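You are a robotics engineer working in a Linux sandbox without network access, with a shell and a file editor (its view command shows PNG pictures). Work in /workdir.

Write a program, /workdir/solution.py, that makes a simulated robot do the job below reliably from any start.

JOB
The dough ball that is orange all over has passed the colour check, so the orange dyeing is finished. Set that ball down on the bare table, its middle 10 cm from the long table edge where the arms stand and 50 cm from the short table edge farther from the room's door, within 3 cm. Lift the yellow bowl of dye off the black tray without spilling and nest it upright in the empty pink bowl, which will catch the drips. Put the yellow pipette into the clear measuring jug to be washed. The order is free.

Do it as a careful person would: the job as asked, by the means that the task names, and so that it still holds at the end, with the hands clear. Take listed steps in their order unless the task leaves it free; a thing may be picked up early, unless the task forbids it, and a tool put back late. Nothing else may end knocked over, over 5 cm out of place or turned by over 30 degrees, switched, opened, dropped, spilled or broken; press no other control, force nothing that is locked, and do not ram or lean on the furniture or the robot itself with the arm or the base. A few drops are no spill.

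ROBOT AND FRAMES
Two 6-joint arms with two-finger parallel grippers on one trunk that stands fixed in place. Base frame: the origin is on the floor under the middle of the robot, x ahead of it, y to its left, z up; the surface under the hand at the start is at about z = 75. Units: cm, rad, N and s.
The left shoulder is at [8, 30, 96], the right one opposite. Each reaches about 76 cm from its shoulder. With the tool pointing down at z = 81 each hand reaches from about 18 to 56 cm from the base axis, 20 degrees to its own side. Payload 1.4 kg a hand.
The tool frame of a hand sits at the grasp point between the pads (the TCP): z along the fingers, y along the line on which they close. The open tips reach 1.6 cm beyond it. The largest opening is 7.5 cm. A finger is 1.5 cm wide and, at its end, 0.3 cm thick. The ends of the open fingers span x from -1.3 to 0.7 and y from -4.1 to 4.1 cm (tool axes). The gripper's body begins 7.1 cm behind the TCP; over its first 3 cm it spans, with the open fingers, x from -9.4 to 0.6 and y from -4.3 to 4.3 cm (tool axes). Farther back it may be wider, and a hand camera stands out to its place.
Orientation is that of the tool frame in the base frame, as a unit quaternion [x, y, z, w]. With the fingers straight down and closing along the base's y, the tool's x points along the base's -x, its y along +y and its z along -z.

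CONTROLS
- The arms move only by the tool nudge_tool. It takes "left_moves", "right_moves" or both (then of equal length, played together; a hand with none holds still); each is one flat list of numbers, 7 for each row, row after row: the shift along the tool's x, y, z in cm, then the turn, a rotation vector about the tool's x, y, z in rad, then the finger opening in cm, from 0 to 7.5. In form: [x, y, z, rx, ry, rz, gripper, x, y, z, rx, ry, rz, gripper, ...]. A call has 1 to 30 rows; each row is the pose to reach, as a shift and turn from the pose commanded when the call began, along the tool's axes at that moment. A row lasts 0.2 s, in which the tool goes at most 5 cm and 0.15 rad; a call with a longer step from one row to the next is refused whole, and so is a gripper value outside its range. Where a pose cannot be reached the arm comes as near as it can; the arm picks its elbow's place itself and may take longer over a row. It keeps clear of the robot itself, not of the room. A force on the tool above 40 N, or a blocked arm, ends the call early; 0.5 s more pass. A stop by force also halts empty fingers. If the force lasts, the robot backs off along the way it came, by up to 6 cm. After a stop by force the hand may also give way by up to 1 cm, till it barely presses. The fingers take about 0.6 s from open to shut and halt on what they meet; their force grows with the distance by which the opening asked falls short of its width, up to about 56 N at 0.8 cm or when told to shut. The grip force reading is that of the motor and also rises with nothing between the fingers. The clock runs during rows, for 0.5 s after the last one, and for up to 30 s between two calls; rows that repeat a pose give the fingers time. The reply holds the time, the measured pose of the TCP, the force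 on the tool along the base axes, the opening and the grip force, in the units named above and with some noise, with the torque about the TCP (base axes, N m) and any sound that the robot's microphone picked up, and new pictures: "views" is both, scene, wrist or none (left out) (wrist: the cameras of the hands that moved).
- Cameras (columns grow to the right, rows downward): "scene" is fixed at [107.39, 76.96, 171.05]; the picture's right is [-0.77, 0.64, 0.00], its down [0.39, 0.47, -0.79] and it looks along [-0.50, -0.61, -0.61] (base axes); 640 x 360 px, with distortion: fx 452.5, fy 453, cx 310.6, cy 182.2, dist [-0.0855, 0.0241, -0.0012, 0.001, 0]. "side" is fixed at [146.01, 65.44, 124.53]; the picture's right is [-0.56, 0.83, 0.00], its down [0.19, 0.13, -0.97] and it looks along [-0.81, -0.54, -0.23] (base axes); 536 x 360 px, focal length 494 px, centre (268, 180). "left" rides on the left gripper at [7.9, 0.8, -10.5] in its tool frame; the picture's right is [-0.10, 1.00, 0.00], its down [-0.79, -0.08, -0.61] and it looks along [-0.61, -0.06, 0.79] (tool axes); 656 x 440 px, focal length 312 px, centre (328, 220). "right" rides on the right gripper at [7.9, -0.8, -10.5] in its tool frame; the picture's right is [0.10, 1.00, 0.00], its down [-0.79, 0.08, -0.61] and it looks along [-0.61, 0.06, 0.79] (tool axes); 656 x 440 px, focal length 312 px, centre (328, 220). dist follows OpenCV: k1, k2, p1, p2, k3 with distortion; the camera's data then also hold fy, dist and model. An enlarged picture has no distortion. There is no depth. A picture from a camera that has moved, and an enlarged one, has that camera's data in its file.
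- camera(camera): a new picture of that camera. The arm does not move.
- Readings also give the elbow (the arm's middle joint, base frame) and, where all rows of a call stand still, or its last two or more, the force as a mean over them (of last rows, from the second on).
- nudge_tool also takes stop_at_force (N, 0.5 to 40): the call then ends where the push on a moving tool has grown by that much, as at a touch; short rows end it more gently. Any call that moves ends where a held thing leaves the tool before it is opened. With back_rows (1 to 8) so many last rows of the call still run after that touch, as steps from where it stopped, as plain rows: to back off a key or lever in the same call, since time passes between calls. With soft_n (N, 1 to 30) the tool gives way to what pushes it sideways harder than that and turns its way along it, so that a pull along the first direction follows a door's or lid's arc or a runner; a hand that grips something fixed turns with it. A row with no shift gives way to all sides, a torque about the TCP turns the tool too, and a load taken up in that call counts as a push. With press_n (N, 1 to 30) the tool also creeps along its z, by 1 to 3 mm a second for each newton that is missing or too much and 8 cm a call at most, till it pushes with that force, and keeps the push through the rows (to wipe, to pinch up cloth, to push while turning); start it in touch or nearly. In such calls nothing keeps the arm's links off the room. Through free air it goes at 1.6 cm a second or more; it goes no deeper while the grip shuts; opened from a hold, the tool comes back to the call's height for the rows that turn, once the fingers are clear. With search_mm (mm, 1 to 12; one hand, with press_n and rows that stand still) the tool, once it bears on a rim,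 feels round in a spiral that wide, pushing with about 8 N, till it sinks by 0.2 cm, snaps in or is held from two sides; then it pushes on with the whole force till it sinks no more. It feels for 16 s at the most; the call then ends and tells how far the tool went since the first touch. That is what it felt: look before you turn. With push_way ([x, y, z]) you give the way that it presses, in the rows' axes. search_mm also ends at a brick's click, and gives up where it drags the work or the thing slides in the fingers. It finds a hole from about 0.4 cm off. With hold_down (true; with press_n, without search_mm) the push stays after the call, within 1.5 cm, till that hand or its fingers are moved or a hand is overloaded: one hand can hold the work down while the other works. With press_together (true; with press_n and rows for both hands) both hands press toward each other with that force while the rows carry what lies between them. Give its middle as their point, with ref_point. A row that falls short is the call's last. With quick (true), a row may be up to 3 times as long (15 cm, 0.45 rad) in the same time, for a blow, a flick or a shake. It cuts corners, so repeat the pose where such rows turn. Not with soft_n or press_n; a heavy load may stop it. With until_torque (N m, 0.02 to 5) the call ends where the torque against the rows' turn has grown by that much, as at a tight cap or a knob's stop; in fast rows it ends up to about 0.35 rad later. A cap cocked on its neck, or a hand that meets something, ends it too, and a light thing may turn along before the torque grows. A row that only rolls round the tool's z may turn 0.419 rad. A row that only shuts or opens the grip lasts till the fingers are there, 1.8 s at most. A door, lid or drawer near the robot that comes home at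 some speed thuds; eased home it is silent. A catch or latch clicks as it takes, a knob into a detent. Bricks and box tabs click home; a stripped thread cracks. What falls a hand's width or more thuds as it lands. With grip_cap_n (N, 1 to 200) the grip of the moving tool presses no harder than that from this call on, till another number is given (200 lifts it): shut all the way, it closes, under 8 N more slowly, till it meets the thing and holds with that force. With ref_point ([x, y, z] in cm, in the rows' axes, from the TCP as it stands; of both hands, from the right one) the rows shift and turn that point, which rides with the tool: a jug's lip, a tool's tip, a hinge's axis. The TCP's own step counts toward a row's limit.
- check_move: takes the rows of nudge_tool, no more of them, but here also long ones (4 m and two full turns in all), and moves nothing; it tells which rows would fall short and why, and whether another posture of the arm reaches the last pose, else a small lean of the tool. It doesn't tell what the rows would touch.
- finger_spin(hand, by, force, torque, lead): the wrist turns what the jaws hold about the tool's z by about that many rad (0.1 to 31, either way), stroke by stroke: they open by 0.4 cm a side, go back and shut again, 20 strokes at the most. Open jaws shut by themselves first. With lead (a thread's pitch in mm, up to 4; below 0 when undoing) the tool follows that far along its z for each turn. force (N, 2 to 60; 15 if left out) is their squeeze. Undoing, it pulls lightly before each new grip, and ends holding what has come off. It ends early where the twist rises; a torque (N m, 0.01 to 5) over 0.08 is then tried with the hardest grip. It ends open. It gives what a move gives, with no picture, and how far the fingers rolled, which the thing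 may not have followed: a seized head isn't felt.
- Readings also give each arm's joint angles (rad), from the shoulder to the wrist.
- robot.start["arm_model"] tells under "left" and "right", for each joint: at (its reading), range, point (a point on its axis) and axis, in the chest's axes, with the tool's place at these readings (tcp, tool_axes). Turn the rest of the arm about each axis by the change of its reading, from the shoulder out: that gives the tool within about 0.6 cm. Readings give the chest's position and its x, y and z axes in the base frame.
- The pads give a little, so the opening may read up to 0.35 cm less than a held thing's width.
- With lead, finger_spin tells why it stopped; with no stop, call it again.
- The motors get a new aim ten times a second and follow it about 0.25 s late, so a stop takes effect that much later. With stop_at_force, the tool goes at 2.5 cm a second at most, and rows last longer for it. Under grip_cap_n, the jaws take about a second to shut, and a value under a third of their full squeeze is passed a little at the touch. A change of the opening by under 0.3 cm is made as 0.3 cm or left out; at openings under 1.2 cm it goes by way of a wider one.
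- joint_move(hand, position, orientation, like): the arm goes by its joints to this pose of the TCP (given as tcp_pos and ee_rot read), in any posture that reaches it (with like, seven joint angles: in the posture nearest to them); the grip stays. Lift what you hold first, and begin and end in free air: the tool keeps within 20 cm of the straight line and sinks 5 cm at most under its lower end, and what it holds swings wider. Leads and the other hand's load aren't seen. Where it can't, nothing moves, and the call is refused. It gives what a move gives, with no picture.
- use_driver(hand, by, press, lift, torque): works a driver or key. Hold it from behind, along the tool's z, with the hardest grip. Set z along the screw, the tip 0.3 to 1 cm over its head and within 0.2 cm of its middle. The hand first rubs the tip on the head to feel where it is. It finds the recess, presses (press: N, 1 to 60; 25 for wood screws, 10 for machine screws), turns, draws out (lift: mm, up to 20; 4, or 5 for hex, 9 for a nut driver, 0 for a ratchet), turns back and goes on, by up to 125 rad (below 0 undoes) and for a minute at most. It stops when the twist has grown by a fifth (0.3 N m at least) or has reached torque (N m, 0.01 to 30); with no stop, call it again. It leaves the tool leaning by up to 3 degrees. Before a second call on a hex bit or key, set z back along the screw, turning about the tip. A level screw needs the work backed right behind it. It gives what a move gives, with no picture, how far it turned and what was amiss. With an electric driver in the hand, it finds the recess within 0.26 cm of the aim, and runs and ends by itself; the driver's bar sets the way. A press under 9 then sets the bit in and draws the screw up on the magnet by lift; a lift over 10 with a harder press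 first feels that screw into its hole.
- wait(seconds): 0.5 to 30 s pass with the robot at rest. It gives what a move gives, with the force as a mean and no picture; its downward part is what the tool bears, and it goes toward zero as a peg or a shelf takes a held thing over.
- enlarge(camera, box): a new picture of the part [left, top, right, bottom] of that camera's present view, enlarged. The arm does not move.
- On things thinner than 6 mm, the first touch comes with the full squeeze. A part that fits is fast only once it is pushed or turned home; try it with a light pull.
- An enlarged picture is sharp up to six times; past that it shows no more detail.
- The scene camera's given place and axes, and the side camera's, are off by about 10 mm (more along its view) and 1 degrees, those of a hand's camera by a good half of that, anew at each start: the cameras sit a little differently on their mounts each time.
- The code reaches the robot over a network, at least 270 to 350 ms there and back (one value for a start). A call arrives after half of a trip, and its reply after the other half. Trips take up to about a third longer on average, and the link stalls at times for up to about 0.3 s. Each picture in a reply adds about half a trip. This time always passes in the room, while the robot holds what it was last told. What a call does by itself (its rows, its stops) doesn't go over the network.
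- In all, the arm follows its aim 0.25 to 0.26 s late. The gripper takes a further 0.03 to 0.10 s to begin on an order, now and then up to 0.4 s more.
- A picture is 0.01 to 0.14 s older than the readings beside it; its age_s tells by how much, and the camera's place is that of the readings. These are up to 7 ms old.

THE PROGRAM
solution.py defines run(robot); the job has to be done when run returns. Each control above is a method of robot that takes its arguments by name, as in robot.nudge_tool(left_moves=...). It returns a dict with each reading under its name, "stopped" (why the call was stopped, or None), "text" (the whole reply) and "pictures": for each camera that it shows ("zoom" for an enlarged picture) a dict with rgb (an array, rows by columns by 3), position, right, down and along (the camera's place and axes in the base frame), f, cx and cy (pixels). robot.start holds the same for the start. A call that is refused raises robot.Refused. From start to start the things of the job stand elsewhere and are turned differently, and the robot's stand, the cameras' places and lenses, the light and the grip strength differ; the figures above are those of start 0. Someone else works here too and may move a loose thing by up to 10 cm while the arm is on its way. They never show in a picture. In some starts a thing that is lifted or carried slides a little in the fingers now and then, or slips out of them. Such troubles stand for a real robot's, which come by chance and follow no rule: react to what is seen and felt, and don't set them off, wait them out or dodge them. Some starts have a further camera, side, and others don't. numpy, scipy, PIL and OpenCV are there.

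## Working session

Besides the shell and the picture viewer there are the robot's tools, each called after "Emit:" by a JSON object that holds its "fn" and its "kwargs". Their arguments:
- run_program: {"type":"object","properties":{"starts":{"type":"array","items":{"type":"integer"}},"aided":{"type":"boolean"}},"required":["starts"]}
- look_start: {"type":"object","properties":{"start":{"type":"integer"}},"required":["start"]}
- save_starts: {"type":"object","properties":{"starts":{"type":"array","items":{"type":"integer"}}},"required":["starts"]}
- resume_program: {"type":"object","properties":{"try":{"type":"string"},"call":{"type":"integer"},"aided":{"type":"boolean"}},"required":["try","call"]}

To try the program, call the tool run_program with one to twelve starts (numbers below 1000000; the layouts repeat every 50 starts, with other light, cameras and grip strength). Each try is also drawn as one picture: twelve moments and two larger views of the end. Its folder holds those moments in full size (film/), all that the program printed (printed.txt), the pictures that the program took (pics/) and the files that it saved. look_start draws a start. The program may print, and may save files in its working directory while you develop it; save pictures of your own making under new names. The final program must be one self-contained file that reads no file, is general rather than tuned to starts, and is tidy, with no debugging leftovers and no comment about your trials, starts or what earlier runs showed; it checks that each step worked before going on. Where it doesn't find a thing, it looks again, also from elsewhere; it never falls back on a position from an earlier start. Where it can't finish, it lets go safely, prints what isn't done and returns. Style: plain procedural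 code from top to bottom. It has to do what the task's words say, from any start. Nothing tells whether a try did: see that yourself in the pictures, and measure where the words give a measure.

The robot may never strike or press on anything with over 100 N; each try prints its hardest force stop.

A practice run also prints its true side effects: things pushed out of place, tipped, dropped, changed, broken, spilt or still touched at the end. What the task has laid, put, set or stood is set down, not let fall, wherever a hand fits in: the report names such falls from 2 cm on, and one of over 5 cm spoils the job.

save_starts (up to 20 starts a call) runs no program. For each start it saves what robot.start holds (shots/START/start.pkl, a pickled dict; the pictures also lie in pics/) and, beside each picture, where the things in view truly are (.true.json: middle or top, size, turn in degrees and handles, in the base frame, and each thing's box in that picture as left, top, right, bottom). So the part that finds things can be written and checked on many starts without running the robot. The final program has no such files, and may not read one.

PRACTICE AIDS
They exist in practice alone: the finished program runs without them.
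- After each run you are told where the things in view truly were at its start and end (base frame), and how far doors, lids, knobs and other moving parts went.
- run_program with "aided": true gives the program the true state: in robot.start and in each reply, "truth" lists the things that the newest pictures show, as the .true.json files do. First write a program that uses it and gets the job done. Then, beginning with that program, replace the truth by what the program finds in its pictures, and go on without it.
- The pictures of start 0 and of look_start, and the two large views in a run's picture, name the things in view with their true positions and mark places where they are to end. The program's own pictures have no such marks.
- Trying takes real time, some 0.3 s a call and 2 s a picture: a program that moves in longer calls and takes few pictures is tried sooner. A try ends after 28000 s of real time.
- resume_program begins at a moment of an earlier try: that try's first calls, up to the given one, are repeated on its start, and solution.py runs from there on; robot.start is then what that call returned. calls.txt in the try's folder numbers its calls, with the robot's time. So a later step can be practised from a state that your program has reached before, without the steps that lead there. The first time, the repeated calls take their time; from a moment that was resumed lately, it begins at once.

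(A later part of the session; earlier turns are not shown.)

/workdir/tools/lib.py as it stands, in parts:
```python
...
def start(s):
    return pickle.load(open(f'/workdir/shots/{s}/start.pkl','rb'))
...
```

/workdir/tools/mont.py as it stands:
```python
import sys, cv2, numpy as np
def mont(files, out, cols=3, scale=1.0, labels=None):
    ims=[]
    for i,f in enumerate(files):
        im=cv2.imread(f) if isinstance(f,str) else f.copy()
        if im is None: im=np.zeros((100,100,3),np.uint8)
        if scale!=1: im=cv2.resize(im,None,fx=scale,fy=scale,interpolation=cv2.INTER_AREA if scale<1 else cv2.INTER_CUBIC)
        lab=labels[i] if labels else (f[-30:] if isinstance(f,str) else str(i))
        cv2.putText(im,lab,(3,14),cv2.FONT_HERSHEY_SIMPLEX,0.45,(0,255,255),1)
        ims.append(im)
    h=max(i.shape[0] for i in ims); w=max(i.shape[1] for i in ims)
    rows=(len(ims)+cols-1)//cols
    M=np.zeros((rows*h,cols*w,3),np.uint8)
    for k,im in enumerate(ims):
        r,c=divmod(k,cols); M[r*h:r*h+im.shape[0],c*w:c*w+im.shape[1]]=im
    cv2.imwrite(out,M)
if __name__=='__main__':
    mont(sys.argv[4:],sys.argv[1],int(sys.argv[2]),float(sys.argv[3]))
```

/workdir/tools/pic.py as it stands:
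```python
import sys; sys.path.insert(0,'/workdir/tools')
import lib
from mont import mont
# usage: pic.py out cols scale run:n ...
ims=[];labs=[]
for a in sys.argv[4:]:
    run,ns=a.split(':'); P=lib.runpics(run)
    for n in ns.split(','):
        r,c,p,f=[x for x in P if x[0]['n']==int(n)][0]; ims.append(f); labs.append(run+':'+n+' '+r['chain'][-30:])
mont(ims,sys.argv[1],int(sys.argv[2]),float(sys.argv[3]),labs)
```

```bash
cd /workdir; python3 tools/bowl.py 016 015 013; ls runs/016_start34 runs/016_start34/film; grep -n -A60 PLAN_BOWL runs/016_start34/log.txt | cut -c1-220
```

```text
013_14 |G0.42 Y(0.3 z78.1 t1) |lift t21 r-53 Y(0.2 z80.0 t1) |tr Y(- z85.6 t1) |tr Y(- z86.3 t3) Y(0.4 z85.6 t2) |dn Y(0.1 z82.0 t2) |dn Y(0.1 z81.1 t2) |open Y(0.0 z79.3) |back |up
013_15 |G0.48 |lift t13 r103 Y(0.6 z79.4 t1) |tr Y(- y+12 z85.8 t1) |tr Y(- y+8 z86.4 t2) Y(0.4 z85.7 t1) |dn Y(0.2 z82.0 t1) |dn Y(0.0 z80.8 t1) |open Y(0.2 z79.6) |back |up
013_17 |G0.4 Y(0.3 z78.1 t2) |lift t32 r-58 Y(0.9 z78.6 t1) |tr Y(- z85.5 t2) |tr Y(- z86.6 t3) Y(0.3 z85.9 t3) |dn Y(0.2 z81.8 t2) |dn Y(0.2 z81.1 t2) |open Y(0.3 y+10 z79.3) |back |up
013_18 |G0.36 Y(0.4 z78.3 t5) |lift t39 r-41 Y(0.9 z78.4 t2) |tr Y(- z85.6 t4) |tr Y(- z86.2 t5) Y(0.3 z85.6 t5) |tr Y(0.8 z85.2 t5) |dn Y(0.1 z81.2 t5) |dn |open Y(0.1 z79.3) P(0.4 z77.7) |back |up
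013_19 |G0.45 |lift t21 r-55 Y(0.5 z79.9 t1) |tr Y(- z86.3 t2) |tr Y(- z86.8 t2) Y(0.3 z85.9 t2) |dn Y(0.1 z82.3 t2) |dn Y(0.1 z81.1 t2) |open Y(0.1 z79.6) |back |up
013_22 |G0.37 Y(0.4 y-5 z78.2 t3) |lift t43 r-47 Y(0.8 z78.4 t1) |tr Y(- z85.3 t1) |tr Y(- z86.3 t4) Y(0.3 z85.7 t4) Y(0.4 z85.8 t4) |dn Y(0.4 z81.8 t4) |dn Y(0.1 z81.1 t4) |open Y(0.1 z79.4) |back |up
013_25 Y(0.3 z78.0) |G0.66 Y(0.3 z78.1 t1) |lift t24 r112 Y(0.7 z78.6 t1) |tr Y(- y+12 z85.6) |tr Y(- y+8 z86.3 t1) Y(0.5 z85.7 t1) |dn Y(0.4 z82.1 t1) |dn Y(0.0 z80.8 t1) |open Y(1.3 z79.6) P(1.0 z77.7) |back |up
013_30 |G0.38 Y(0.3 z78.2 t3) |lift t44 r-43 Y(0.7 z78.5) |tr Y(- z84.6 t2) |tr Y(- z86.4 t4) Y(0.4 z86.0 t3) |tr Y(1.0 z85.5 t3) |dn Y(0.1 z81.6 t3) |dn Y(0.1 z81.3 t3) |open Y(0.1 z79.3) P(0.4 z77.7) |back |up
013_34 |G0.4 Y(0.3 z78.2 t2) |lift t43 r-43 Y(0.9 z78.3) |tr Y(- z85.5 t1) |tr Y(- z86.5 t5) Y(0.3 z86.1 t5) |dn Y(0.5 z81.7 t5) |dn Y(0.1 z81.2 t5) |open Y(0.2 y+17 z79.3) P(0.4 y+24 z77.7) |back |up
013_5 |G0.42 |lift t38 r-42 Y(0.9 z78.6 t2) |tr Y(- z85.6 t1) |tr Y(- z86.2 t1) Y(0.2 z85.7 t1) |dn Y(0.4 z81.4 t1) |dn Y(0.1 z80.8 t1) |open Y(0.1 z79.3) P(0.3 z77.7) |back |up
013_6 |G0.38 Y(0.3 y-5 z78.3 t3) |lift t40 r-44 Y(0.9 z78.6 t1) |tr Y(- z85.4 t2) |tr Y(- z86.3 t3) Y(0.4 z85.9 t4) |dn Y(0.7 z81.6 t3) |dn Y(0.1 z81.3 t4) |open Y(2.5 y+6 z79.3) P(2.5 z77.7) |back |up
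013_7 |G0.38 Y(0.4 y-4 z78.3 t5) |lift t43 r-47 Y(0.8 z78.6 t2) |tr Y(- z84.9 t3) |tr Y(- z86.2 t6) Y(0.4 z85.9 t6) |dn Y(0.5 z81.4 t5) |dn |open Y(1.0 z79.3) P(0.4 z77.7) |back |up
015_18 Y(0.4 z78.0) |G0.4 Y(0.4 z78.4 t6) |lift t39 r-41 Y(0.8 z79.1 t4) |tr Y(- z85.7 t2) |tr Y(- z86.1 t2) Y(0.2 z86.3 t3) Y(0.1 z85.9 t3) |tr Y(0.6 z85.2 t2) |dn Y(0.2 z81.5 t3) |dn Y(0.1 z81.0 t1) |soft0.49/7.7 Y(0.1 z80.6 t5) |open Y(0.2 z79.6) P(0.5 y+12 z77.7) |back |up
015_20 |G0.43 Y(0.4 z78.1 t1) |lift t34 r-58 Y(0.9 z78.6 t1) |tr Y(- z86.1 t1) |tr Y(- z86.1 t1) Y(0.2 z85.7 t1) |dn Y(0.0 z81.8 t1) |dn Y(0.3 z81.1 t1) |soft0.49/7.4 |open Y(0.1 z79.5) |back |up
015_21 |G0.34 |lift t31 r-59 Y(0.9 z79.0 t1) |tr Y(- z85.1 t2) |tr Y(- z86.5 t2) Y(0.4 z85.7 t1) |dn Y(0.3 z81.7 t1) |dn Y(0.2 z80.7 t2) |soft0.42/7.9 |open Y(0.9 y-9 z79.3) P(1.1 y-8 z77.7) |back |up
015_23 |G0.43 |lift t17 r102 Y(0.7 z79.4) |tr Y(- y+14 z85.8 t2) |tr Y(- y+11 z86.5 t4) Y(0.5 z85.7 t3) |dn Y(0.1 z82.1 t4) |dn Y(0.4 z80.1 t4) |soft0.43/7.1 |open |back |up
015_24 |G0.44 |lift t41 r-61 Y(1.0 y-4 z78.6 t2) |tr Y(- z85.5 t1) |tr Y(- z86.1 t1) Y(0.3 z85.4 t1) Y(0.5 z85.8 t2) |dn Y(0.4 z81.5 t1) |dn Y(0.2 z80.6 t3) |soft0.52/8.0 |open Y(0.0 z79.3) P(0.3 z77.7) |back |up
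015_25 |G0.63 Y(0.3 y-4 z78.1 t2) |lift t25 r112 Y(0.7 z78.8 t1) |tr Y(- y+12 z85.7 t1) |tr Y(- y+7 z86.2) Y(0.7 z85.6 t1) |tr Y(1.1 z86.1 t2) Y(0.1 z85.8 t1) |dn Y(0.4 z81.9 t1) |dn Y(0.4 z80.2 t3) |soft0.69/5.4 Y(0.2 z80.0 t6) |open Y(0.2 z79.3) P(0.4 y-5 z77.7) |back |up
015_27 |G0.45 Y(0.3 z78.1 t1) |lift t18 r99 Y(0.4 z79.4 t1) |tr Y(- y+16 z84.6 t1) |tr Y(- y+11 z86.0 t2) Y(0.3 z85.1 t1) Y(0.4 z84.9 t1) |dn Y(0.5 z82.1 t1) |dn Y(0.4 z79.7 t2) |soft0.39/8.9 |open |back |up
015_28 |G0.41 |lift t28 r-59 Y(0.7 y-8 z78.6 t1) |tr Y(0.5 z78.0) |G0.37 Y(0.3 z78.4 t7) |lift t25 r-56 Y(0.5 z79.5 t5) |tr Y(- z84.8 t3) |tr Y(- z85.9 t3) Y(0.2 z85.5 t3) Y(0.2 z85.0 t3) |dn Y(0.2 z82.0 t3) |dn Y(0.2 z80.3 t3) |soft0.41/6.8 Y(0.0 z80.0 t4) |open Y(0.1 z79.6) |back |up
015_29 |G0.44 |lift t20 r-51 Y(0.3 z80.0 t1) |tr Y(- z86.0 t1) |tr Y(- z86.4 t2) Y(0.4 z85.8 t2) |dn Y(0.1 z82.2 t2) |dn Y(0.2 z80.6 t1) |soft0.56/7.1 |open Y(0.4 z79.3) P(0.4 z77.7) |back |up
015_34 |G0.38 Y(0.2 z78.2 t3) |lift t43 r-43 Y(0.8 z79.0 t1) |tr Y(- z85.0 t4) |tr Y(- z86.0 t6) Y(0.5 z85.8 t6) |dn Y(0.5 z81.4 t6) |dn Y(0.1 z80.7 t6) |soft0.44/6.7 Y(0.4 z80.5 t11) P(0.7 y+13 z77.7) |open Y(0.2 z79.3) |back |up
015_6 |G0.38 |lift t41 r-44 Y(1.0 z78.3 t1) |tr Y(- z85.3 t1) |tr Y(- z86.4 t1) Y(0.5 z86.0 t2) |tr Y(0.9 z85.4 t1) |dn Y(0.1 z81.5 t1) |dn Y(0.1 z80.4 t3) P(0.3 z77.7) |soft0.45/7.1 |open Y(0.1 z79.3) P(0.4 z77.7) |back |up
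015_7 |G0.36 Y(0.3 y-4 z78.4 t5) |lift t43 r-46 Y(0.7 z78.8 t3) |tr Y(- z84.7 t3) |tr Y(- z85.9 t5) Y(0.3 z85.5 t6) |dn Y(0.4 z81.4 t5) |dn Y(0.8 z80.9 t7) P(1.1 y+18 z78.2 t1) |soft0.4/5.7 Y(0.5 z80.8 t12) P(0.4 y+12 z77.9 t2) |open Y(0.3 z79.6) P(0.2 z77.7) |back |up
016_18 |G0.4 Y(0.3 z78.4 t6) |lift t39 r-42 Y(0.7 z78.5 t4) |tr Y(- z85.5 t1) |tr Y(- z86.1 t2) Y(0.3 z85.7 t2) |tr Y(0.9 z85.9 t2) |dn Y(0.4 z81.9 t2) |dn Y(0.5 z80.5 t4) |soft0.46/6.9 |open Y(0.1 z79.3) P(0.3 z77.7) |back |up
016_21 |G0.42 |lift t31 r-59 Y(0.7 z79.0 t1) |tr Y(- z85.2 t2) |tr Y(- z86.2 t1) Y(0.4 z85.9) |dn Y(0.2 z82.1 t2) |dn Y(0.3 z80.5 t4) |soft0.47/8.3 |open Y(0.3 z79.3) |back |up
016_22 |G0.39 |lift t43 r-46 Y(1.0 y-4 z78.2 t2) |tr Y(- z85.1 t4) |tr Y(- z86.0 t5) Y(0.2 z85.6 t6) |tr Y(0.5 z86.2 t1) Y(0.1 z85.8 t1) |dn Y(0.1 z82.3 t1) |dn Y(0.3 z80.3 t4) |soft0.41/6.0 |open Y(0.2 z79.3) P(0.5 z77.7) |back |up
016_31 |G0.39 |lift t25 r-57 Y(0.5 z79.5) |tr Y(- z85.2 t1) |tr Y(- z86.7 t1) Y(0.2 z86.5 t1) Y(0.1 z85.9) |dn Y(0.4 z82.7 t1) |dn Y(0.2 z80.8 t4) |soft0.46/5.9 |open Y(0.2 z79.6) P(0.6 z77.7) |back |up
016_32 |G0.44 |lift t18 r-53 Y(0.4 z78.0) |G0.37 |lift t13 r104 Y(0.4 z79.8 t2) |tr Y(- y+15 z85.2 t1) |tr Y(- y+11 z85.9 t2) Y(0.8 z85.0 t3) Y(0.2 z84.8 t3) |dn Y(0.3 z82.0 t1) |dn Y(0.3 z80.0 t1) |soft0.44/6.5 |open Y(0.7 y+13 z79.5) P(0.7 y+9 z77.7) |back |up
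016_33 |G0.42 |lift t31 r-58 Y(0.8 z78.8 t2) |tr Y(- z85.4 t2) |tr Y(- z86.2 t1) Y(0.2 z85.7 t1) |dn Y(0.4 z82.3 t1) |dn Y(0.5 z80.7 t4) |soft0.48/8.1 |open Y(0.7 y-13 z79.3) P(1.0 y-15 z77.7) |back |up
016_34 |G0.38 |lift t43 r-42 Y(0.8 z78.5 t2) |tr Y(- y+4 z84.1 t6) |tr Y(- z85.1 t7) Y(0.3 z84.5 t7) |tr Y(0.2 z86.2 t1) Y(0.1 z85.7 t1) |dn Y(0.1 z81.9 t2) |dn Y(0.2 z79.9 t4) |soft0.3/7.6 P(0.3 z77.8 t1) |open Y(0.2 z79.6) |back |up
016_35 |G0.4 |lift t34 r-59 Y(0.9 z78.7 t2) |tr Y(- y+4 z85.6 t1) |tr Y(- z86.4 t2) Y(0.1 z85.7 t2) |dn Y(0.7 z82.3 t1) |dn Y(0.2 z80.5 t3) |soft0.44/6.4 |open Y(2.7 y-29 z79.3) P(2.9 y-24 z77.7) |back |up
016_36 |G0.43 |lift t16 r-54 Y(0.7 z79.4 t1) |tr Y(- z86.0 t2) |tr Y(- z86.7 t1) Y(0.3 z86.0 t1) |dn Y(0.3 z81.9 t1) |dn Y(0.2 z80.3 t4) |soft0.49/7.7 |open Y(0.5 z79.8 t1) P(0.5 y-4 z77.8 t2) |back Y(0.3 z79.3) |up
016_37 |G0.47 Y(0.3 y-4 z78.1 t1) |lift t11 r103 Y(0.4 z79.6 t1) |tr Y(- y+6 z85.9 t1) |tr Y(- y+4 z86.5 t1) Y(0.4 z85.4 t1) |tr Y(0.8 y+5 z85.8) |dn Y(0.3 z81.9 t1) |dn Y(0.3 z80.1 t3) |soft0.52/5.6 |open Y(0.1 z79.6) |back |up
016_38 |G0.44 Y(0.3 z78.0) |lift t32 r-58 Y(0.7 z78.9 t2) |tr Y(- z84.0 t3) |tr Y(- z84.7 t1) Y(0.4 z83.7 t2) Y(0.6 z84.1 t1) |dn Y(0.5 z81.9 t1) |dn Y(0.4 z79.8 t4) P(0.4 z77.7) |soft0.43/7.8 |open Y(0.1 z79.5) |back |up
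016_7 |G0.38 Y(0.4 y-5 z78.3 t4) |lift t43 r-46 Y(0.8 z78.7 t2) |tr Y(- z84.8) |tr Y(- z86.1 t1) Y(0.5 z85.8 t2) Y(0.1 z85.3 t2) |tr Y(0.9 z86.0 t1) Y(0.1 z85.7 t1) |dn Y(0.4 z82.0 t2) |dn Y(0.2 z80.3 t4) |soft0.46/8.2 Y(0.1 z80.0 t6) |open Y(0.0 z79.3) |back |up
runs/016_start34:
calls.txt
film
film.png
log.pkl
log.txt
pics
printed.txt
solution.py
start.pkl
survey.pkl

runs/016_start34/film:
00_0s.png
01_20s.png
02_44s.png
03_89s.png
04_112s.png
05_134s.png
06_164s.png
07_200s.png
08_244s.png
09_311s.png
10_368s.png
11_422s.png
193:   PLAN_BOWL arm=left tcp=[67.7  18.31 79.92] score=1.48 place=[50.31 35.26 76.49] turn=0.0
194-109 330.3 l handle_bowl>close_in>travel 25 [64.4 17.4 89.3] D45.8 t44 r-44 F [-2  0  1] gap 7.5 0.0  
195-110 None camera left handle_bowl>close_in>see
196-   SEEN yellow middle=[71.31 13.9  75.41] cover=0.78 fill=0.94 score=0.73
197-111 334.1 l handle_bowl>close_in>travel 10 [66.5 18.1 84.9] D46.4 t45 r-43 F [ 0 -1  1] gap 3.6 0.2  
198-112 None camera left handle_bowl>close_in>see
199-   SEEN yellow middle=[71.25 13.87 75.39] cover=0.83 fill=0.84 score=0.7
200-113 338.7 l handle_bowl>settle>settle>move 14 [67.8 18.6 80.6] D47.1 t44 r-43 F [-8  2  0] gap 3.0 0.1  
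201-         settled [ 0.06  0.06 -0.14] 0.3 at [67.98 18.39 79.87]
202-114 340.3 l handle_bowl>grip>set_fingers 1 [67.9 18.6 80.7] D47.1 t44 r-43 F [-1 -1  0] gap 2.6 0.1  
203-115 341.3 l handle_bowl>grip>set_fingers 1 [67.9 18.6 80.7] D47.2 t44 r-43 F [-8  1  0] gap 2.2 0.0  
204-116 342.6 l handle_bowl>grip>set_fingers 1 [68.  18.6 80.8] D47.2 t45 r-43 F [-4  1  0] gap 1.8 0.0  
205-117 344.2 l handle_bowl>grip>set_fingers 1 [68.  18.6 80.8] D47.2 t45 r-43 F [-4  0  1] gap 1.4 0.1  
206-118 345.4 l handle_bowl>grip>set_fingers 1 [68.  18.6 80.8] D47.2 t45 r-43 F [-5  1  1] gap 1.0 0.2  
207-119 348.1 l handle_bowl>grip>set_fingers 8 [68.1 18.6 80.9] D47.2 t45 r-43 F [-2  0  1] gap 0.38 56.9  
208-120 351.2 l handle_bowl>lift_bowl>move 11 [67.5 18.8 81.6] D47.3 t43 r-42 F [ 4  0 -4] gap 0.38 57.3  
209-      TRUE yellow [70.2 14.2 78.5] 89.0 2
210-         miss [-0.6  0.2 -1.2] 1.8 sag [ 0.9 -0.2  1.8]
211-   PLAN_NESTING frame
212-121 358.2 l handle_bowl>nest_bowl>travel 30 [54.5 31.9 88.1] D35.3 t43 r-31 F [ 9  1 -3] gap 0.28 57.5  
213-      TRUE yellow [58.  27.2 84.1] 93.0 6
214-122 362.7 l handle_bowl>nest_bowl>travel 18 [46.8 39.8 89. ] D29.0 t45 r-21 F [ 4  1 -2] gap 0.28 56.8  
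215-      TRUE yellow [50.4 35.  85.1] 93.0 7
216-         miss [-0.1 -0.5  0.6] 0.8 sag [1.  0.1 1.5]
217-123 364.6 l handle_bowl>nest_bowl>settle>settle 5 [46.7 40.2 88.4] D28.7 t45 r-20 F [ 1 -1  1] gap 0.28 57.6  
218-      TRUE yellow [50.4 35.3 84.5] 93.0 7
219-         settled [-0.17 -0.07 -0.03] 0.3 at [46.86 39.65 87.43]
220-124 None camera left handle_bowl>nest_bowl>look_past_bowl
221-   SEEN pink middle=[50.63 35.14 74.9 ] cover=0.33 fill=0.99 score=0.33
222-   HELD [ 3.51 -3.91  6.24] foot [50.82 35.48 81.65] tilt [-6.16 -4.46]
223-   PLAN_NESTING frame
224-125 367.9 l handle_bowl>nest_bowl>travel 8 [47.3 40.3 89.8] D32.7 t39 r-21 F [-4 -2 -3] gap 0.28 56.6  
225-      TRUE yellow [50.6 35.2 86.2] 93.0 1
226-         miss [ 0.1 -0.   0.4] 0.5 sag [1.  0.1 1.2]
227-126 369.6 l handle_bowl>nest_bowl>settle>settle 4 [47.2 40.4 89.4] D32.7 t38 r-21 F [0 0 0] gap 0.28 57.2  
228-      TRUE yellow [50.5 35.3 85.7] 93.0 1
229-         settled [-0.    0.   -0.09] 0.3 at [47.29 39.76 88.55]
230-127 None camera left handle_bowl>nest_bowl>look_past_bowl
231-   SEEN pink middle=[50.63 35.16 74.86] cover=0.28 fill=1.0 score=0.28
232-   HELD [ 3.48 -3.98  6.37] foot [50.75 35.11 82.65] tilt [-0.45  0.44]
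233-128 373.7 l handle_bowl>nest_bowl>move 12 [47.1 40.2 85.9] D31.2 t38 r-20 F [0 0 0] gap 0.26 56.8  
234-      TRUE yellow [50.6 35.4 81.9] 93.0 2
235-         miss [-0.   0.1  0.1] 0.3 sag [1.  0.1 1.2]
236-129 377.0 l handle_bowl>nest_bowl>move 12 [47.2 39.9 84.1] D30.9 t37 r-20 F [-2  0  2] gap 0.26 56.9  
237-      TRUE yellow [50.6 35.2 79.9] 93.0 4
238-         miss [-0.1  0.   0.5] 0.7 sag [1.  0.1 1.2]
239-130 378.7 l handle_bowl>nest_bowl>set_fingers 4 [47.4 39.8 84.2] D30.9 t37 r-20 F [-2  0  2] gap 0.3 7.6  
240-      TRUE pink [50.8 35.2 77.8] 61.0 1
241-131 380.7 l handle_bowl>nest_bowl>back_off>set_fingers 5 [47.7 39.9 84.3] D30.9 t38 r-20 F [-2  0  2] gap 3.0 0.0  
242-      TRUE yellow [50.8 35.1 79.6] 93.0 
243-132 383.8 l handle_bowl>nest_bowl>back_off>move 11 [46.8 39.6 87.2] D31.1 t38 r-20 F [ 0  0 -2] gap 3.0 0.0  
244-133 386.6 l handle_bowl>nest_bowl>back_off>rise>move 10 [46.7 39.5 92.1] D33.4 t38 r-21 F [ 0  1 -3] gap 3.0 0.0  
245-134 390.9 l bowl_done>face>travel 17 [37.  33.9 96.4] D36.6 t15 r1 F [-2  0 -3] gap 7.5 0.0  
246-135 None camera left bowl_done
247-   BOWL_DONE True
248-   SEEN pink middle=[50.85 35.01 75.  ]
249-   SEEN yellow middle=[50.85 35.01 76.62] cover=0.72 fill=0.91 score=0.66
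250-136 396.6 l pipette_done>face>travel 21 [ 44.8   1.7 100.2] D48.9 t24 r-0 F [-6  4 -2] gap 7.5 0.0  
251-137 None camera left pipette_done
252-   SEEN jug middle=[ 69.4 -15.5  75. ] score=0.39
253-   IN_JUG True
```

```bash
cd /workdir; cat runs/016_start34/printed.txt; cat runs/016_start38/printed.txt; python3 tools/pic.py out/a.png 2 1.0 016_start34:112,124 016_start38:$(grep -B1 "SEEN yellow" runs/016_start38/log.txt | grep "handle_bowl>close_in" | tail -1 | cut -d' ' -f1),$(grep "look_past_bowl" runs/016_start38/log.txt | head -1 | cut -d' ' -f1); ls runs/016_start34/pics | tail -5
```

```text
All three steps are done.
All three steps are done.
173_right.png
176_right.json
176_right.png
179_left.json
179_left.png
```

View /workdir/out/a.png

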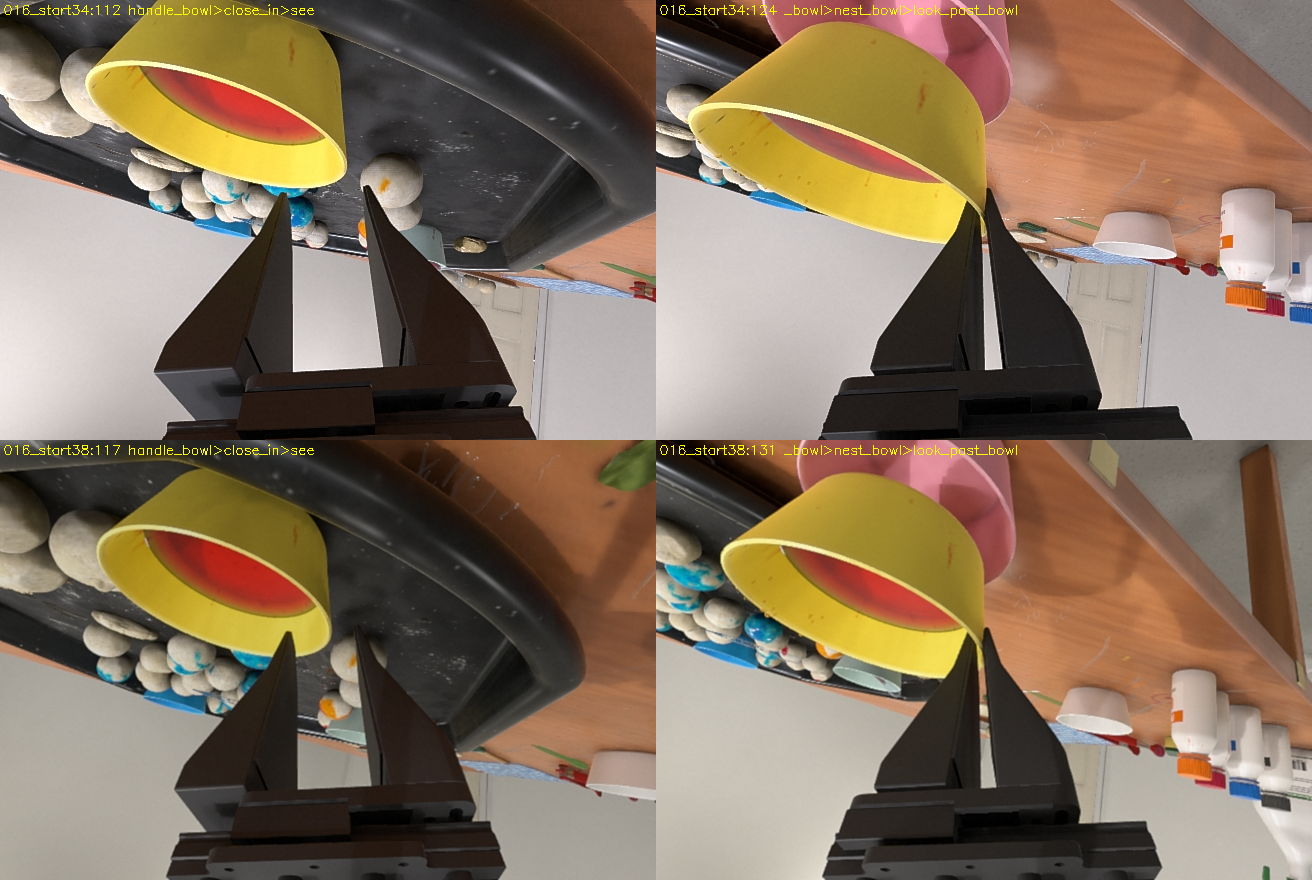

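View /workdir/runs/016_start34/film.png

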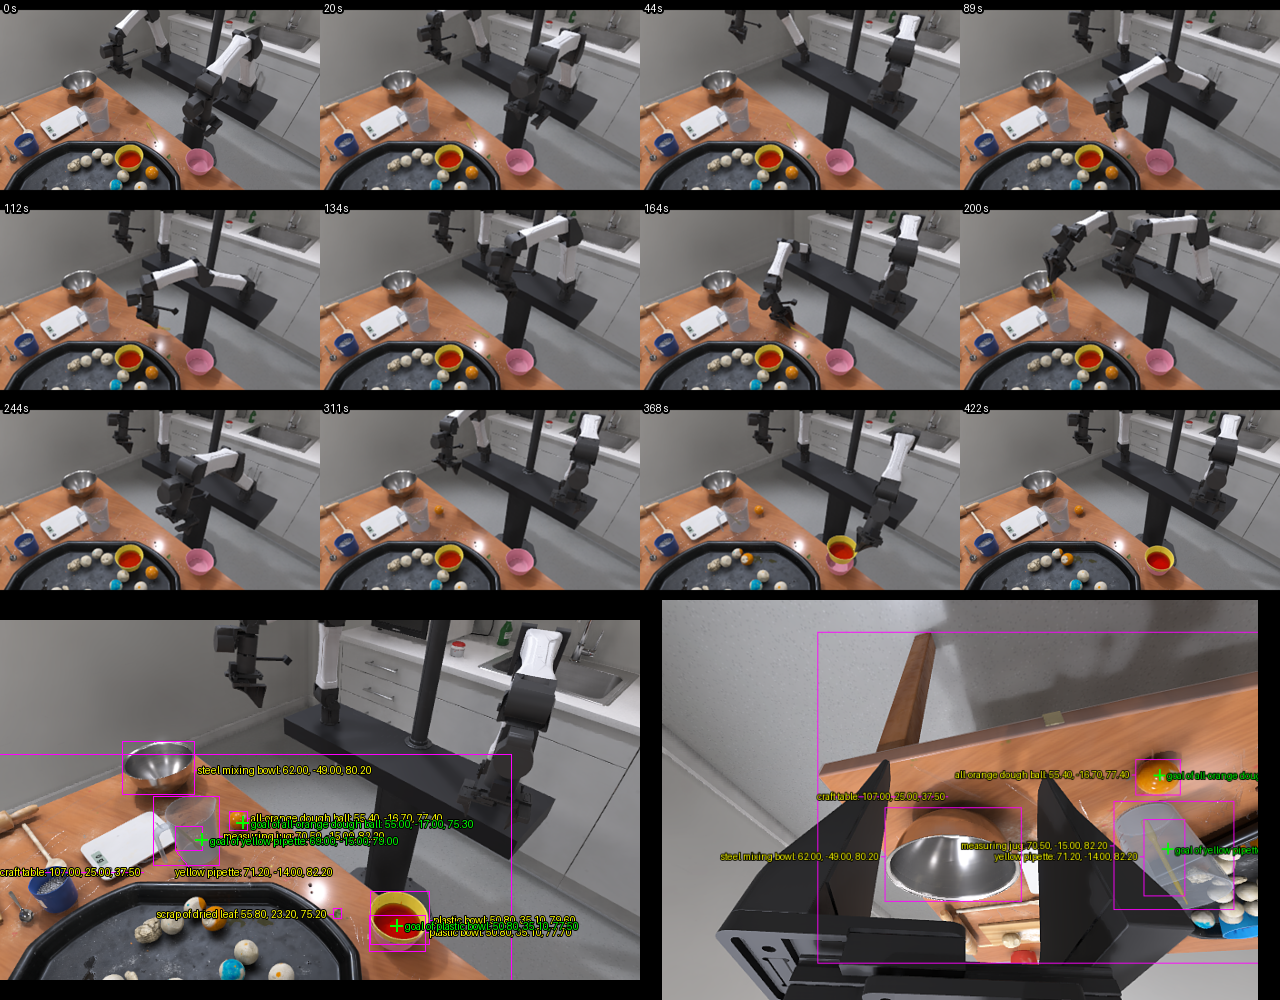

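```bash
cd /workdir; python3 - <<'E'
from PIL import Image
import glob
ims=[]
for r in ('016_start34','016_start38'):
    fs=sorted(glob.glob(f'runs/{r}/film/*'))
    for f in fs[-3:]:
        im=Image.open(f); print(f, im.size)
        ims.append(im.crop((180,200,460,360)).resize((560,320),Image.LANCZOS))
W=Image.new('RGB',(560*3,640))
for i,im in enumerate(ims): W.paste(im,(560*(i%3),320*(i//3)))
W.save('out/a.png')
E
cat runs/016_start34/calls.txt | sed -n 118,124p | cut -c1-600
```

```text
runs/016_start34/film/09_311s.png (640, 400)
runs/016_start34/film/10_368s.png (640, 400)
runs/016_start34/film/11_422s.png (640, 400)
runs/016_start38/film/09_307s.png (640, 400)
runs/016_start38/film/10_388s.png (640, 400)
runs/016_start38/film/11_437s.png (640, 400)
118 345.4 s nudge_tool
119 348.1 s nudge_tool
120 351.2 s nudge_tool
121 358.2 s nudge_tool
122 362.7 s nudge_tool
123 364.6 s nudge_tool
124 365.0 s camera
```

View /workdir/out/a.png

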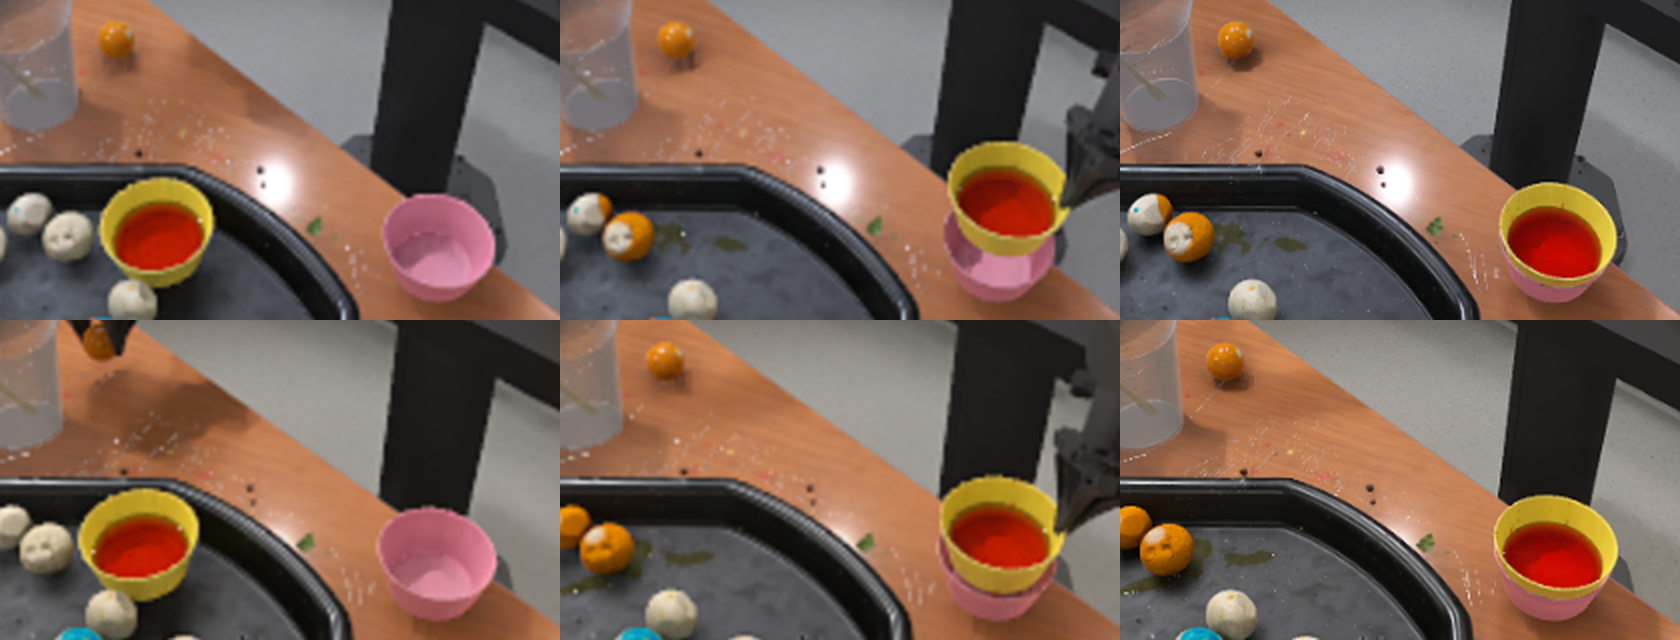

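```bash
cd /workdir; cat > tools/slide.py <<'E'
import sys,re,glob,numpy as np
np.set_printoptions(precision=1,suppress=True,linewidth=200)
def vec(s): return np.array([float(x) for x in s.split()])
for d in sorted(x for a in sys.argv[1:] for x in glob.glob('/workdir/runs/%s*'%a)):
    if not glob.glob(d+'/log.txt'): continue
    L=open(d+'/log.txt').read().split('\n'); T={}; out=[]; cur=None
    def flush():
        if cur and cur[3]>3 and cur[2]<6.5:
            n={'ball':'all-orange dough ball','bowl':'yellow','pipette':'yellow pipette'}[cur[4]]
            if n in T: out.append('%s%s:%.1f/%.2f'%(cur[4][:2] if not out or cur[4]!=flush.last else '','',cur[1][2]-T[n][2] if cur[4]!='pipette' else np.linalg.norm(cur[1]-T[n]),cur[2])); flush.last=cur[4]
    for l in L:
        m=re.match(r'(\d+) \S+ [lr] handle_(ball|bowl|pipette)\S* \d+ \[(.*?)\] .* gap (\S+) (\S+)',l)
        if re.match(r'\d',l): flush(); cur=None
        if m and m[2]=='bowl': cur=(m[1],vec(m[3]),float(m[4]),float(m[5]),m[2])
        m=re.match(r'\s+TRUE (.*?) \[(.*?)\]',l)
        if m: T[m[1]]=vec(m[2])
    print(d.split('/')[-1],' '.join(out))
E
python3 tools/slide.py 009 010 011 012 013 015 016
```

```text
009_start0 bo:3.3/0.45 :3.2/0.42 :3.4/0.38 :3.5/0.38 :3.2/0.38 :2.9/0.38 :2.8/0.38 :2.9/0.38 :2.9/0.38 :2.9/0.38
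009_start11 bo:2.5/0.46 :2.5/0.42 :2.8/0.40 :2.9/0.40 :10.2/0.00 :2.7/0.42 :2.7/0.34 :2.7/0.34 :2.8/0.34 :10.1/0.00 :2.6/0.42 :2.6/0.36 :2.8/0.36 :3.0/0.36 :2.6/0.36 :2.6/0.27 :2.6/0.27 :2.6/0.27 :2.5/0.27 :2.5/0.27
010_start11 
011_start1 bo:2.4/0.39 :2.4/0.39 :2.6/0.39 :2.3/0.39 :2.0/0.39 :2.1/0.39 :2.1/0.39 :2.1/0.39 :2.1/0.39
011_start10 bo:1.9/0.40 :1.9/0.40 :2.0/0.40 :2.0/0.32 :1.9/0.32 :1.9/0.32 :1.8/0.32 :1.9/0.32 :1.9/0.32
011_start12 bo:2.1/0.43 :2.0/0.36 :2.3/0.36 :2.2/0.36 :2.1/0.36 :2.1/0.36 :2.1/0.36 :2.1/0.36 :2.2/0.36
011_start13 bo:2.4/0.46 :2.4/0.42 :2.7/0.42 :2.3/0.42 :2.1/0.42 :2.1/0.42 :2.1/0.42 :2.0/0.42 :2.1/0.42
011_start3 bo:2.3/0.39 :2.3/0.39 :2.7/0.39 :2.4/0.39 :2.2/0.39 :2.1/0.39 :2.1/0.39 :2.1/0.39 :2.2/0.39
011_start4 bo:2.3/0.48 :2.3/0.42 :3.8/0.32 :3.5/0.32 :3.4/0.32 :3.3/0.32 :3.3/0.32 :3.2/0.32 :3.2/0.32
011_start7 bo:2.1/0.46 :2.1/0.40 :2.4/0.40 :2.2/0.40 :1.9/0.40 :1.9/0.40 :1.9/0.40 :1.9/0.40 :1.8/0.40
011_start8 bo:1.6/0.38 :1.6/0.34 :2.0/0.34 :1.7/0.34 :1.6/0.34 :1.6/0.34 :1.6/0.34 :1.6/0.34 :1.7/0.34
012_start13 bo:2.5/0.48 :2.4/0.42 :2.6/0.42 :2.3/0.42 :2.1/0.42 :2.1/0.42 :2.1/0.42 :2.1/0.42 :2.2/0.42
012_start14 bo:2.0/0.46 :2.0/0.38 :2.2/0.38 :2.1/0.38 :2.0/0.30 :2.0/0.30 :2.0/0.30 :1.9/0.30 :2.1/0.30
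012_start15 bo:1.8/0.42 :1.8/0.42 :2.0/0.42 :2.0/0.36 :2.4/0.27 :2.4/0.27 :2.4/0.27 :2.5/0.27 :2.5/0.27
012_start16 bo:1.8/0.63 :1.8/0.63 :2.1/0.63 :1.7/0.63 :1.5/0.63 :1.3/0.63 :1.4/0.63 :1.4/0.63 :1.3/0.63
012_start18 bo:0.9/0.46 :0.9/0.46 :1.3/0.46 :1.1/0.46 :1.0/0.46 :1.0/0.46 :1.0/0.46 :0.9/0.46 :0.9/0.46 :0.9/0.46 :0.9/0.46
012_start19 bo:2.0/0.50 :2.0/0.45 :2.2/0.44 :1.8/0.44 :1.7/0.44 :1.6/0.44 :1.6/0.44 :1.6/0.44 :1.7/0.44
012_start2 bo:2.4/0.51 :2.4/0.48 :2.6/0.48 :9.9/0.48 :2.1/0.48 :2.1/0.48 :2.1/0.48 :2.1/0.48 :2.1/0.48
012_start22 bo:2.6/0.48 :2.6/0.44 :2.9/0.44 :3.9/0.37 :4.2/0.30 :4.2/0.30 :4.3/0.30 :4.2/0.30 :3.9/0.30 :3.9/0.30
012_start25 bo:2.2/0.49 :2.2/0.49 :2.5/0.49 :2.3/0.49 :2.1/0.49 :2.0/0.49 :2.0/0.49 :2.0/0.49 :2.1/0.49
012_start26 bo:1.8/0.51 :1.8/0.48 :1.9/0.48 :1.8/0.48 :1.8/0.48 :1.8/0.48 :1.8/0.48 :1.7/0.48 :1.8/0.48
012_start34 bo:3.0/0.48 :3.0/0.42 :3.4/0.42 :3.1/0.42 :3.0/0.42 :3.0/0.42 :3.0/0.42 :2.9/0.42 :3.0/0.42
012_start7 bo:2.3/0.48 :2.3/0.48 :2.6/0.49 :2.4/0.49 :2.3/0.49 :2.2/0.49 :2.3/0.49 :2.3/0.49 :2.2/0.49 :2.1/0.49
013_start14 bo:2.0/0.42 :2.2/0.42 :2.1/0.42 :1.9/0.42 :1.8/0.42 :1.9/0.42 :1.9/0.42
013_start15 bo:1.8/0.48 :2.0/0.48 :1.6/0.48 :1.4/0.48 :1.5/0.48 :1.5/0.48 :1.5/0.48
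013_start17 bo:1.6/0.40 :2.0/0.40 :1.7/0.40 :1.4/0.40 :1.4/0.40 :1.4/0.40 :1.5/0.40
013_start18 bo:1.0/0.36 :1.3/0.36 :1.1/0.36 :1.0/0.36 :1.0/0.36 :0.9/0.36 :0.9/0.36 :0.6/0.36
013_start19 bo:2.3/0.45 :2.5/0.45 :2.1/0.45 :1.9/0.45 :1.9/0.45 :1.9/0.45 :1.9/0.45
013_start22 bo:2.4/0.37 :2.8/0.37 :2.6/0.37 :2.5/0.37 :2.4/0.37 :2.4/0.37 :2.3/0.37 :2.4/0.37
013_start25 bo:2.4/0.66 :2.7/0.66 :2.4/0.66 :2.2/0.66 :2.2/0.66 :2.3/0.66 :2.3/0.66
013_start30 bo:2.9/0.38 :3.3/0.38 :3.1/0.38 :2.8/0.38 :2.8/0.38 :2.8/0.38 :2.8/0.38 :2.7/0.38
013_start34 bo:2.7/0.40 :3.1/0.40 :2.9/0.40 :2.7/0.36 :2.6/0.36 :2.6/0.36 :2.8/0.36
013_start5 bo:1.5/0.42 :1.7/0.42 :1.5/0.42 :1.4/0.42 :1.4/0.42 :1.4/0.42 :1.4/0.42
013_start6 bo:1.6/0.38 :2.0/0.38 :1.8/0.38 :1.7/0.38 :1.6/0.38 :1.6/0.38 :1.5/0.38
013_start7 bo:1.8/0.38 :2.2/0.38 :1.9/0.38 :1.8/0.36 :1.7/0.36 :1.7/0.34 :1.5/0.34
015_start18 bo:0.4/0.40 :0.6/0.40 :0.7/0.40 :0.8/0.40 :0.6/0.40 :0.7/0.40 :0.7/0.40 :0.6/0.40 :0.9/0.40 :1.3/0.49
015_start20 bo:1.7/0.43 :2.1/0.43 :1.8/0.43 :1.5/0.43 :1.5/0.43 :1.6/0.43 :1.7/0.43 :1.7/0.49
015_start21 bo:1.5/0.34 :1.7/0.34 :1.5/0.34 :1.2/0.34 :1.2/0.34 :1.3/0.34 :1.5/0.34 :1.4/0.42
015_start23 bo:2.5/0.43 :2.7/0.43 :2.4/0.41 :2.4/0.38 :2.5/0.38 :2.4/0.38 :2.6/0.38 :2.6/0.43
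015_start24 bo:1.9/0.44 :2.1/0.44 :1.8/0.44 :1.7/0.44 :1.6/0.44 :1.6/0.44 :1.6/0.44 :1.9/0.44 :1.9/0.52
015_start25 bo:2.5/0.63 :2.8/0.59 :2.6/0.59 :2.4/0.59 :2.4/0.59 :2.4/0.59 :2.4/0.59 :2.5/0.59 :2.6/0.59 :3.0/0.69
015_start27 bo:2.5/0.45 :2.8/0.45 :3.1/0.33 :2.9/0.33 :3.0/0.33 :3.0/0.33 :3.0/0.33 :3.2/0.33 :3.3/0.39
015_start28 bo:2.6/0.41 :4.1/0.27 :9.2/0.00 :2.1/0.37 :2.3/0.37 :2.5/0.34 :2.3/0.34 :2.4/0.34 :2.4/0.34 :2.4/0.34 :2.6/0.34 :2.7/0.41
015_start29 bo:2.6/0.44 :2.6/0.44 :2.4/0.44 :2.3/0.44 :2.3/0.44 :2.2/0.44 :2.4/0.44 :2.4/0.56
015_start34 bo:2.8/0.38 :3.0/0.38 :2.8/0.36 :2.7/0.36 :2.7/0.36 :2.7/0.36 :2.9/0.36 :3.3/0.44
015_start6 bo:2.0/0.38 :2.3/0.38 :2.0/0.38 :1.8/0.38 :1.8/0.38 :1.8/0.38 :1.8/0.38 :2.1/0.38 :2.2/0.45
015_start7 bo:1.8/0.36 :2.2/0.36 :2.3/0.34 :2.1/0.34 :2.1/0.34 :2.1/0.34 :2.3/0.34 :2.4/0.40
016_start18 bo:0.4/0.40 :0.8/0.40 :1.0/0.40 :1.2/0.40 :1.2/0.40 :1.3/0.40 :1.0/0.40 :1.2/0.40 :1.4/0.40 :1.4/0.46
016_start21 bo:1.2/0.42 :1.4/0.42 :1.3/0.42 :1.0/0.42 :0.9/0.42 :1.1/0.42 :1.4/0.42 :1.4/0.47
016_start22 bo:2.6/0.39 :2.9/0.39 :2.8/0.35 :2.6/0.35 :2.6/0.35 :2.5/0.35 :2.6/0.35 :2.5/0.35 :2.8/0.35 :2.8/0.41
016_start31 bo:2.0/0.39 :2.1/0.39 :2.1/0.39 :1.8/0.39 :1.7/0.39 :1.8/0.39 :1.9/0.39 :2.2/0.39 :2.2/0.46
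016_start32 bo:1.9/0.44 :4.8/0.00 :2.3/0.37 :2.3/0.37 :2.2/0.37 :2.2/0.37 :2.2/0.37 :2.3/0.37 :2.0/0.37 :2.3/0.37 :2.3/0.44
016_start33 bo:1.5/0.42 :1.8/0.42 :1.5/0.42 :1.3/0.42 :1.2/0.42 :1.2/0.42 :1.6/0.42 :1.6/0.48
016_start34 bo:2.9/0.38 :3.1/0.38 :4.0/0.28 :3.9/0.28 :3.9/0.28 :3.6/0.28 :3.7/0.28 :4.0/0.26 :4.2/0.26 :4.3/0.30
016_start35 bo:2.6/0.40 :2.9/0.40 :2.6/0.32 :2.4/0.32 :2.4/0.32 :2.6/0.32 :2.7/0.32 :2.7/0.44
016_start36 bo:1.4/0.43 :1.5/0.43 :1.5/0.43 :1.4/0.43 :1.4/0.43 :1.5/0.43 :1.8/0.43 :1.8/0.49
016_start37 bo:1.4/0.47 :1.6/0.47 :1.4/0.47 :1.4/0.47 :1.5/0.47 :1.4/0.47 :1.4/0.47 :1.8/0.47 :1.7/0.52
016_start38 bo:1.3/0.44 :1.6/0.44 :3.2/0.39 :3.0/0.39 :3.0/0.39 :2.9/0.39 :3.0/0.39 :3.2/0.39 :3.2/0.43
016_start7 bo:1.9/0.38 :2.2/0.38 :2.2/0.38 :2.1/0.38 :2.1/0.38 :2.1/0.38 :2.1/0.38 :2.2/0.38 :2.2/0.38 :2.4/0.38 :2.6/0.46
```

```bash
cd /workdir; cat > tools/ends.py <<'E'
import sys,glob
from PIL import Image, ImageDraw
rs=sys.argv[1:]; C=4
W=Image.new('RGB',(400*C,260*((len(rs)+C-1)//C)))
for i,r in enumerate(rs):
    f=sorted(glob.glob(f'/workdir/runs/{r}/film/*'))[-1]
    im=Image.open(f).crop((120,180,460,400)).resize((400,260),Image.LANCZOS); ImageDraw.Draw(im).text((3,3),r,fill='yellow')
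    W.paste(im,(400*(i%C),260*(i//C)))
W.save('/workdir/out/a.png')
E
python3 tools/ends.py 011_start4 012_start22 012_start15 015_start27 015_start28 016_start32 016_start35 016_start33
```

```text
(no output)
```

View /workdir/out/a.png

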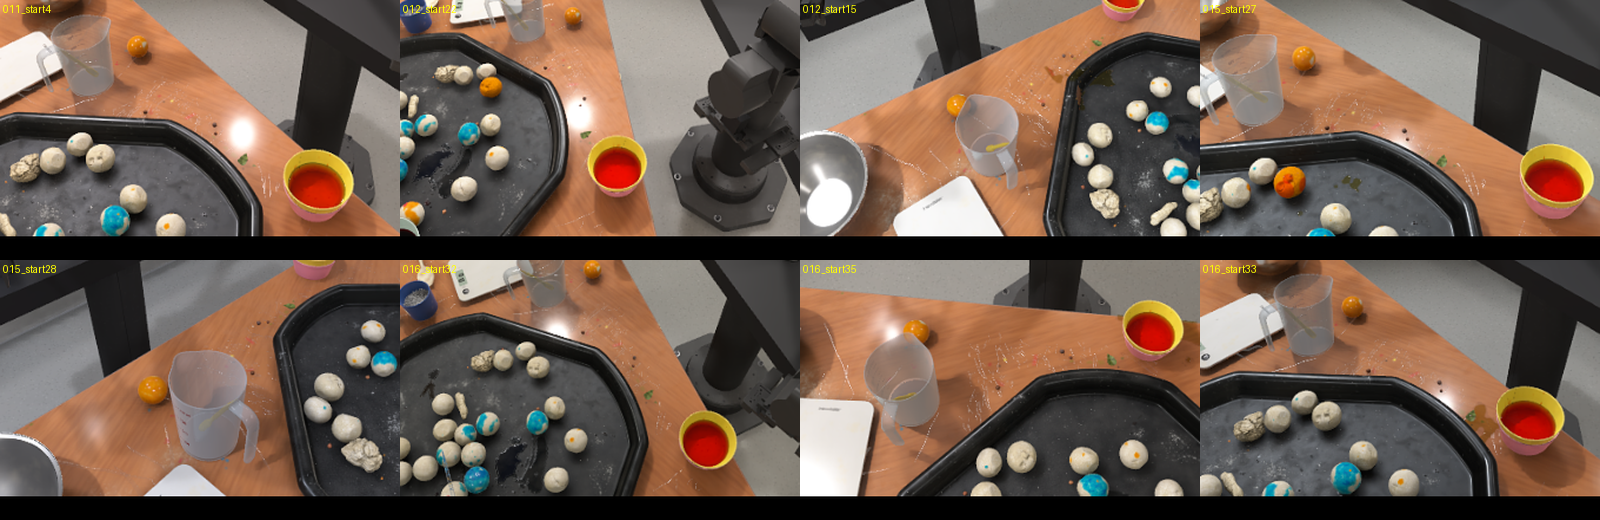

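```bash
cd /workdir; cat > tools/exp1.py <<'E'
import sys
CAP=float(sys.argv[1])
open('/workdir/solution.py','w').write('''
import numpy as np
from scipy.spatial.transform import Rotation
CAP=%f
def run(robot):
    R=Rotation.from_quat(robot.start["left_ee_rot"]).as_matrix()
    def go(shifts,gap=0.0,**k):
        r=robot.nudge_tool(left_moves=[v for s in shifts for v in [*(R.T@np.array(s,float)),0,0,0,gap]],**k)
        y=[t for t in r.get("truth",[]) if t["name"]=="plastic bowl" and t["size"][0]>11.75 and t["centre"][1]<55]
        print(r["time"],r["left_tcp_pos"],r["left_finger_gap"],r["left_grasp_force"],y and (y[0]["centre"],y[0].get("tilt")),r["stopped"])
    def ramp(v,n):
        t=np.arange(1,n+1)/n
        return [np.array(v)*s for s in t*t*(3-2*t)]+[v]*2
    go([[0,0,0]]*8,grip_cap_n=CAP)
    go(ramp([0.7,-0.15,3.9],9))
    go(ramp([0,0,4],6)+[np.array([0,0,4])+s for s in ramp([-12,12,3],20)])
    go(ramp([-5,5,0],10))
'''%CAP)
E
python3 tools/exp1.py 200
```

```text
(no output)
```

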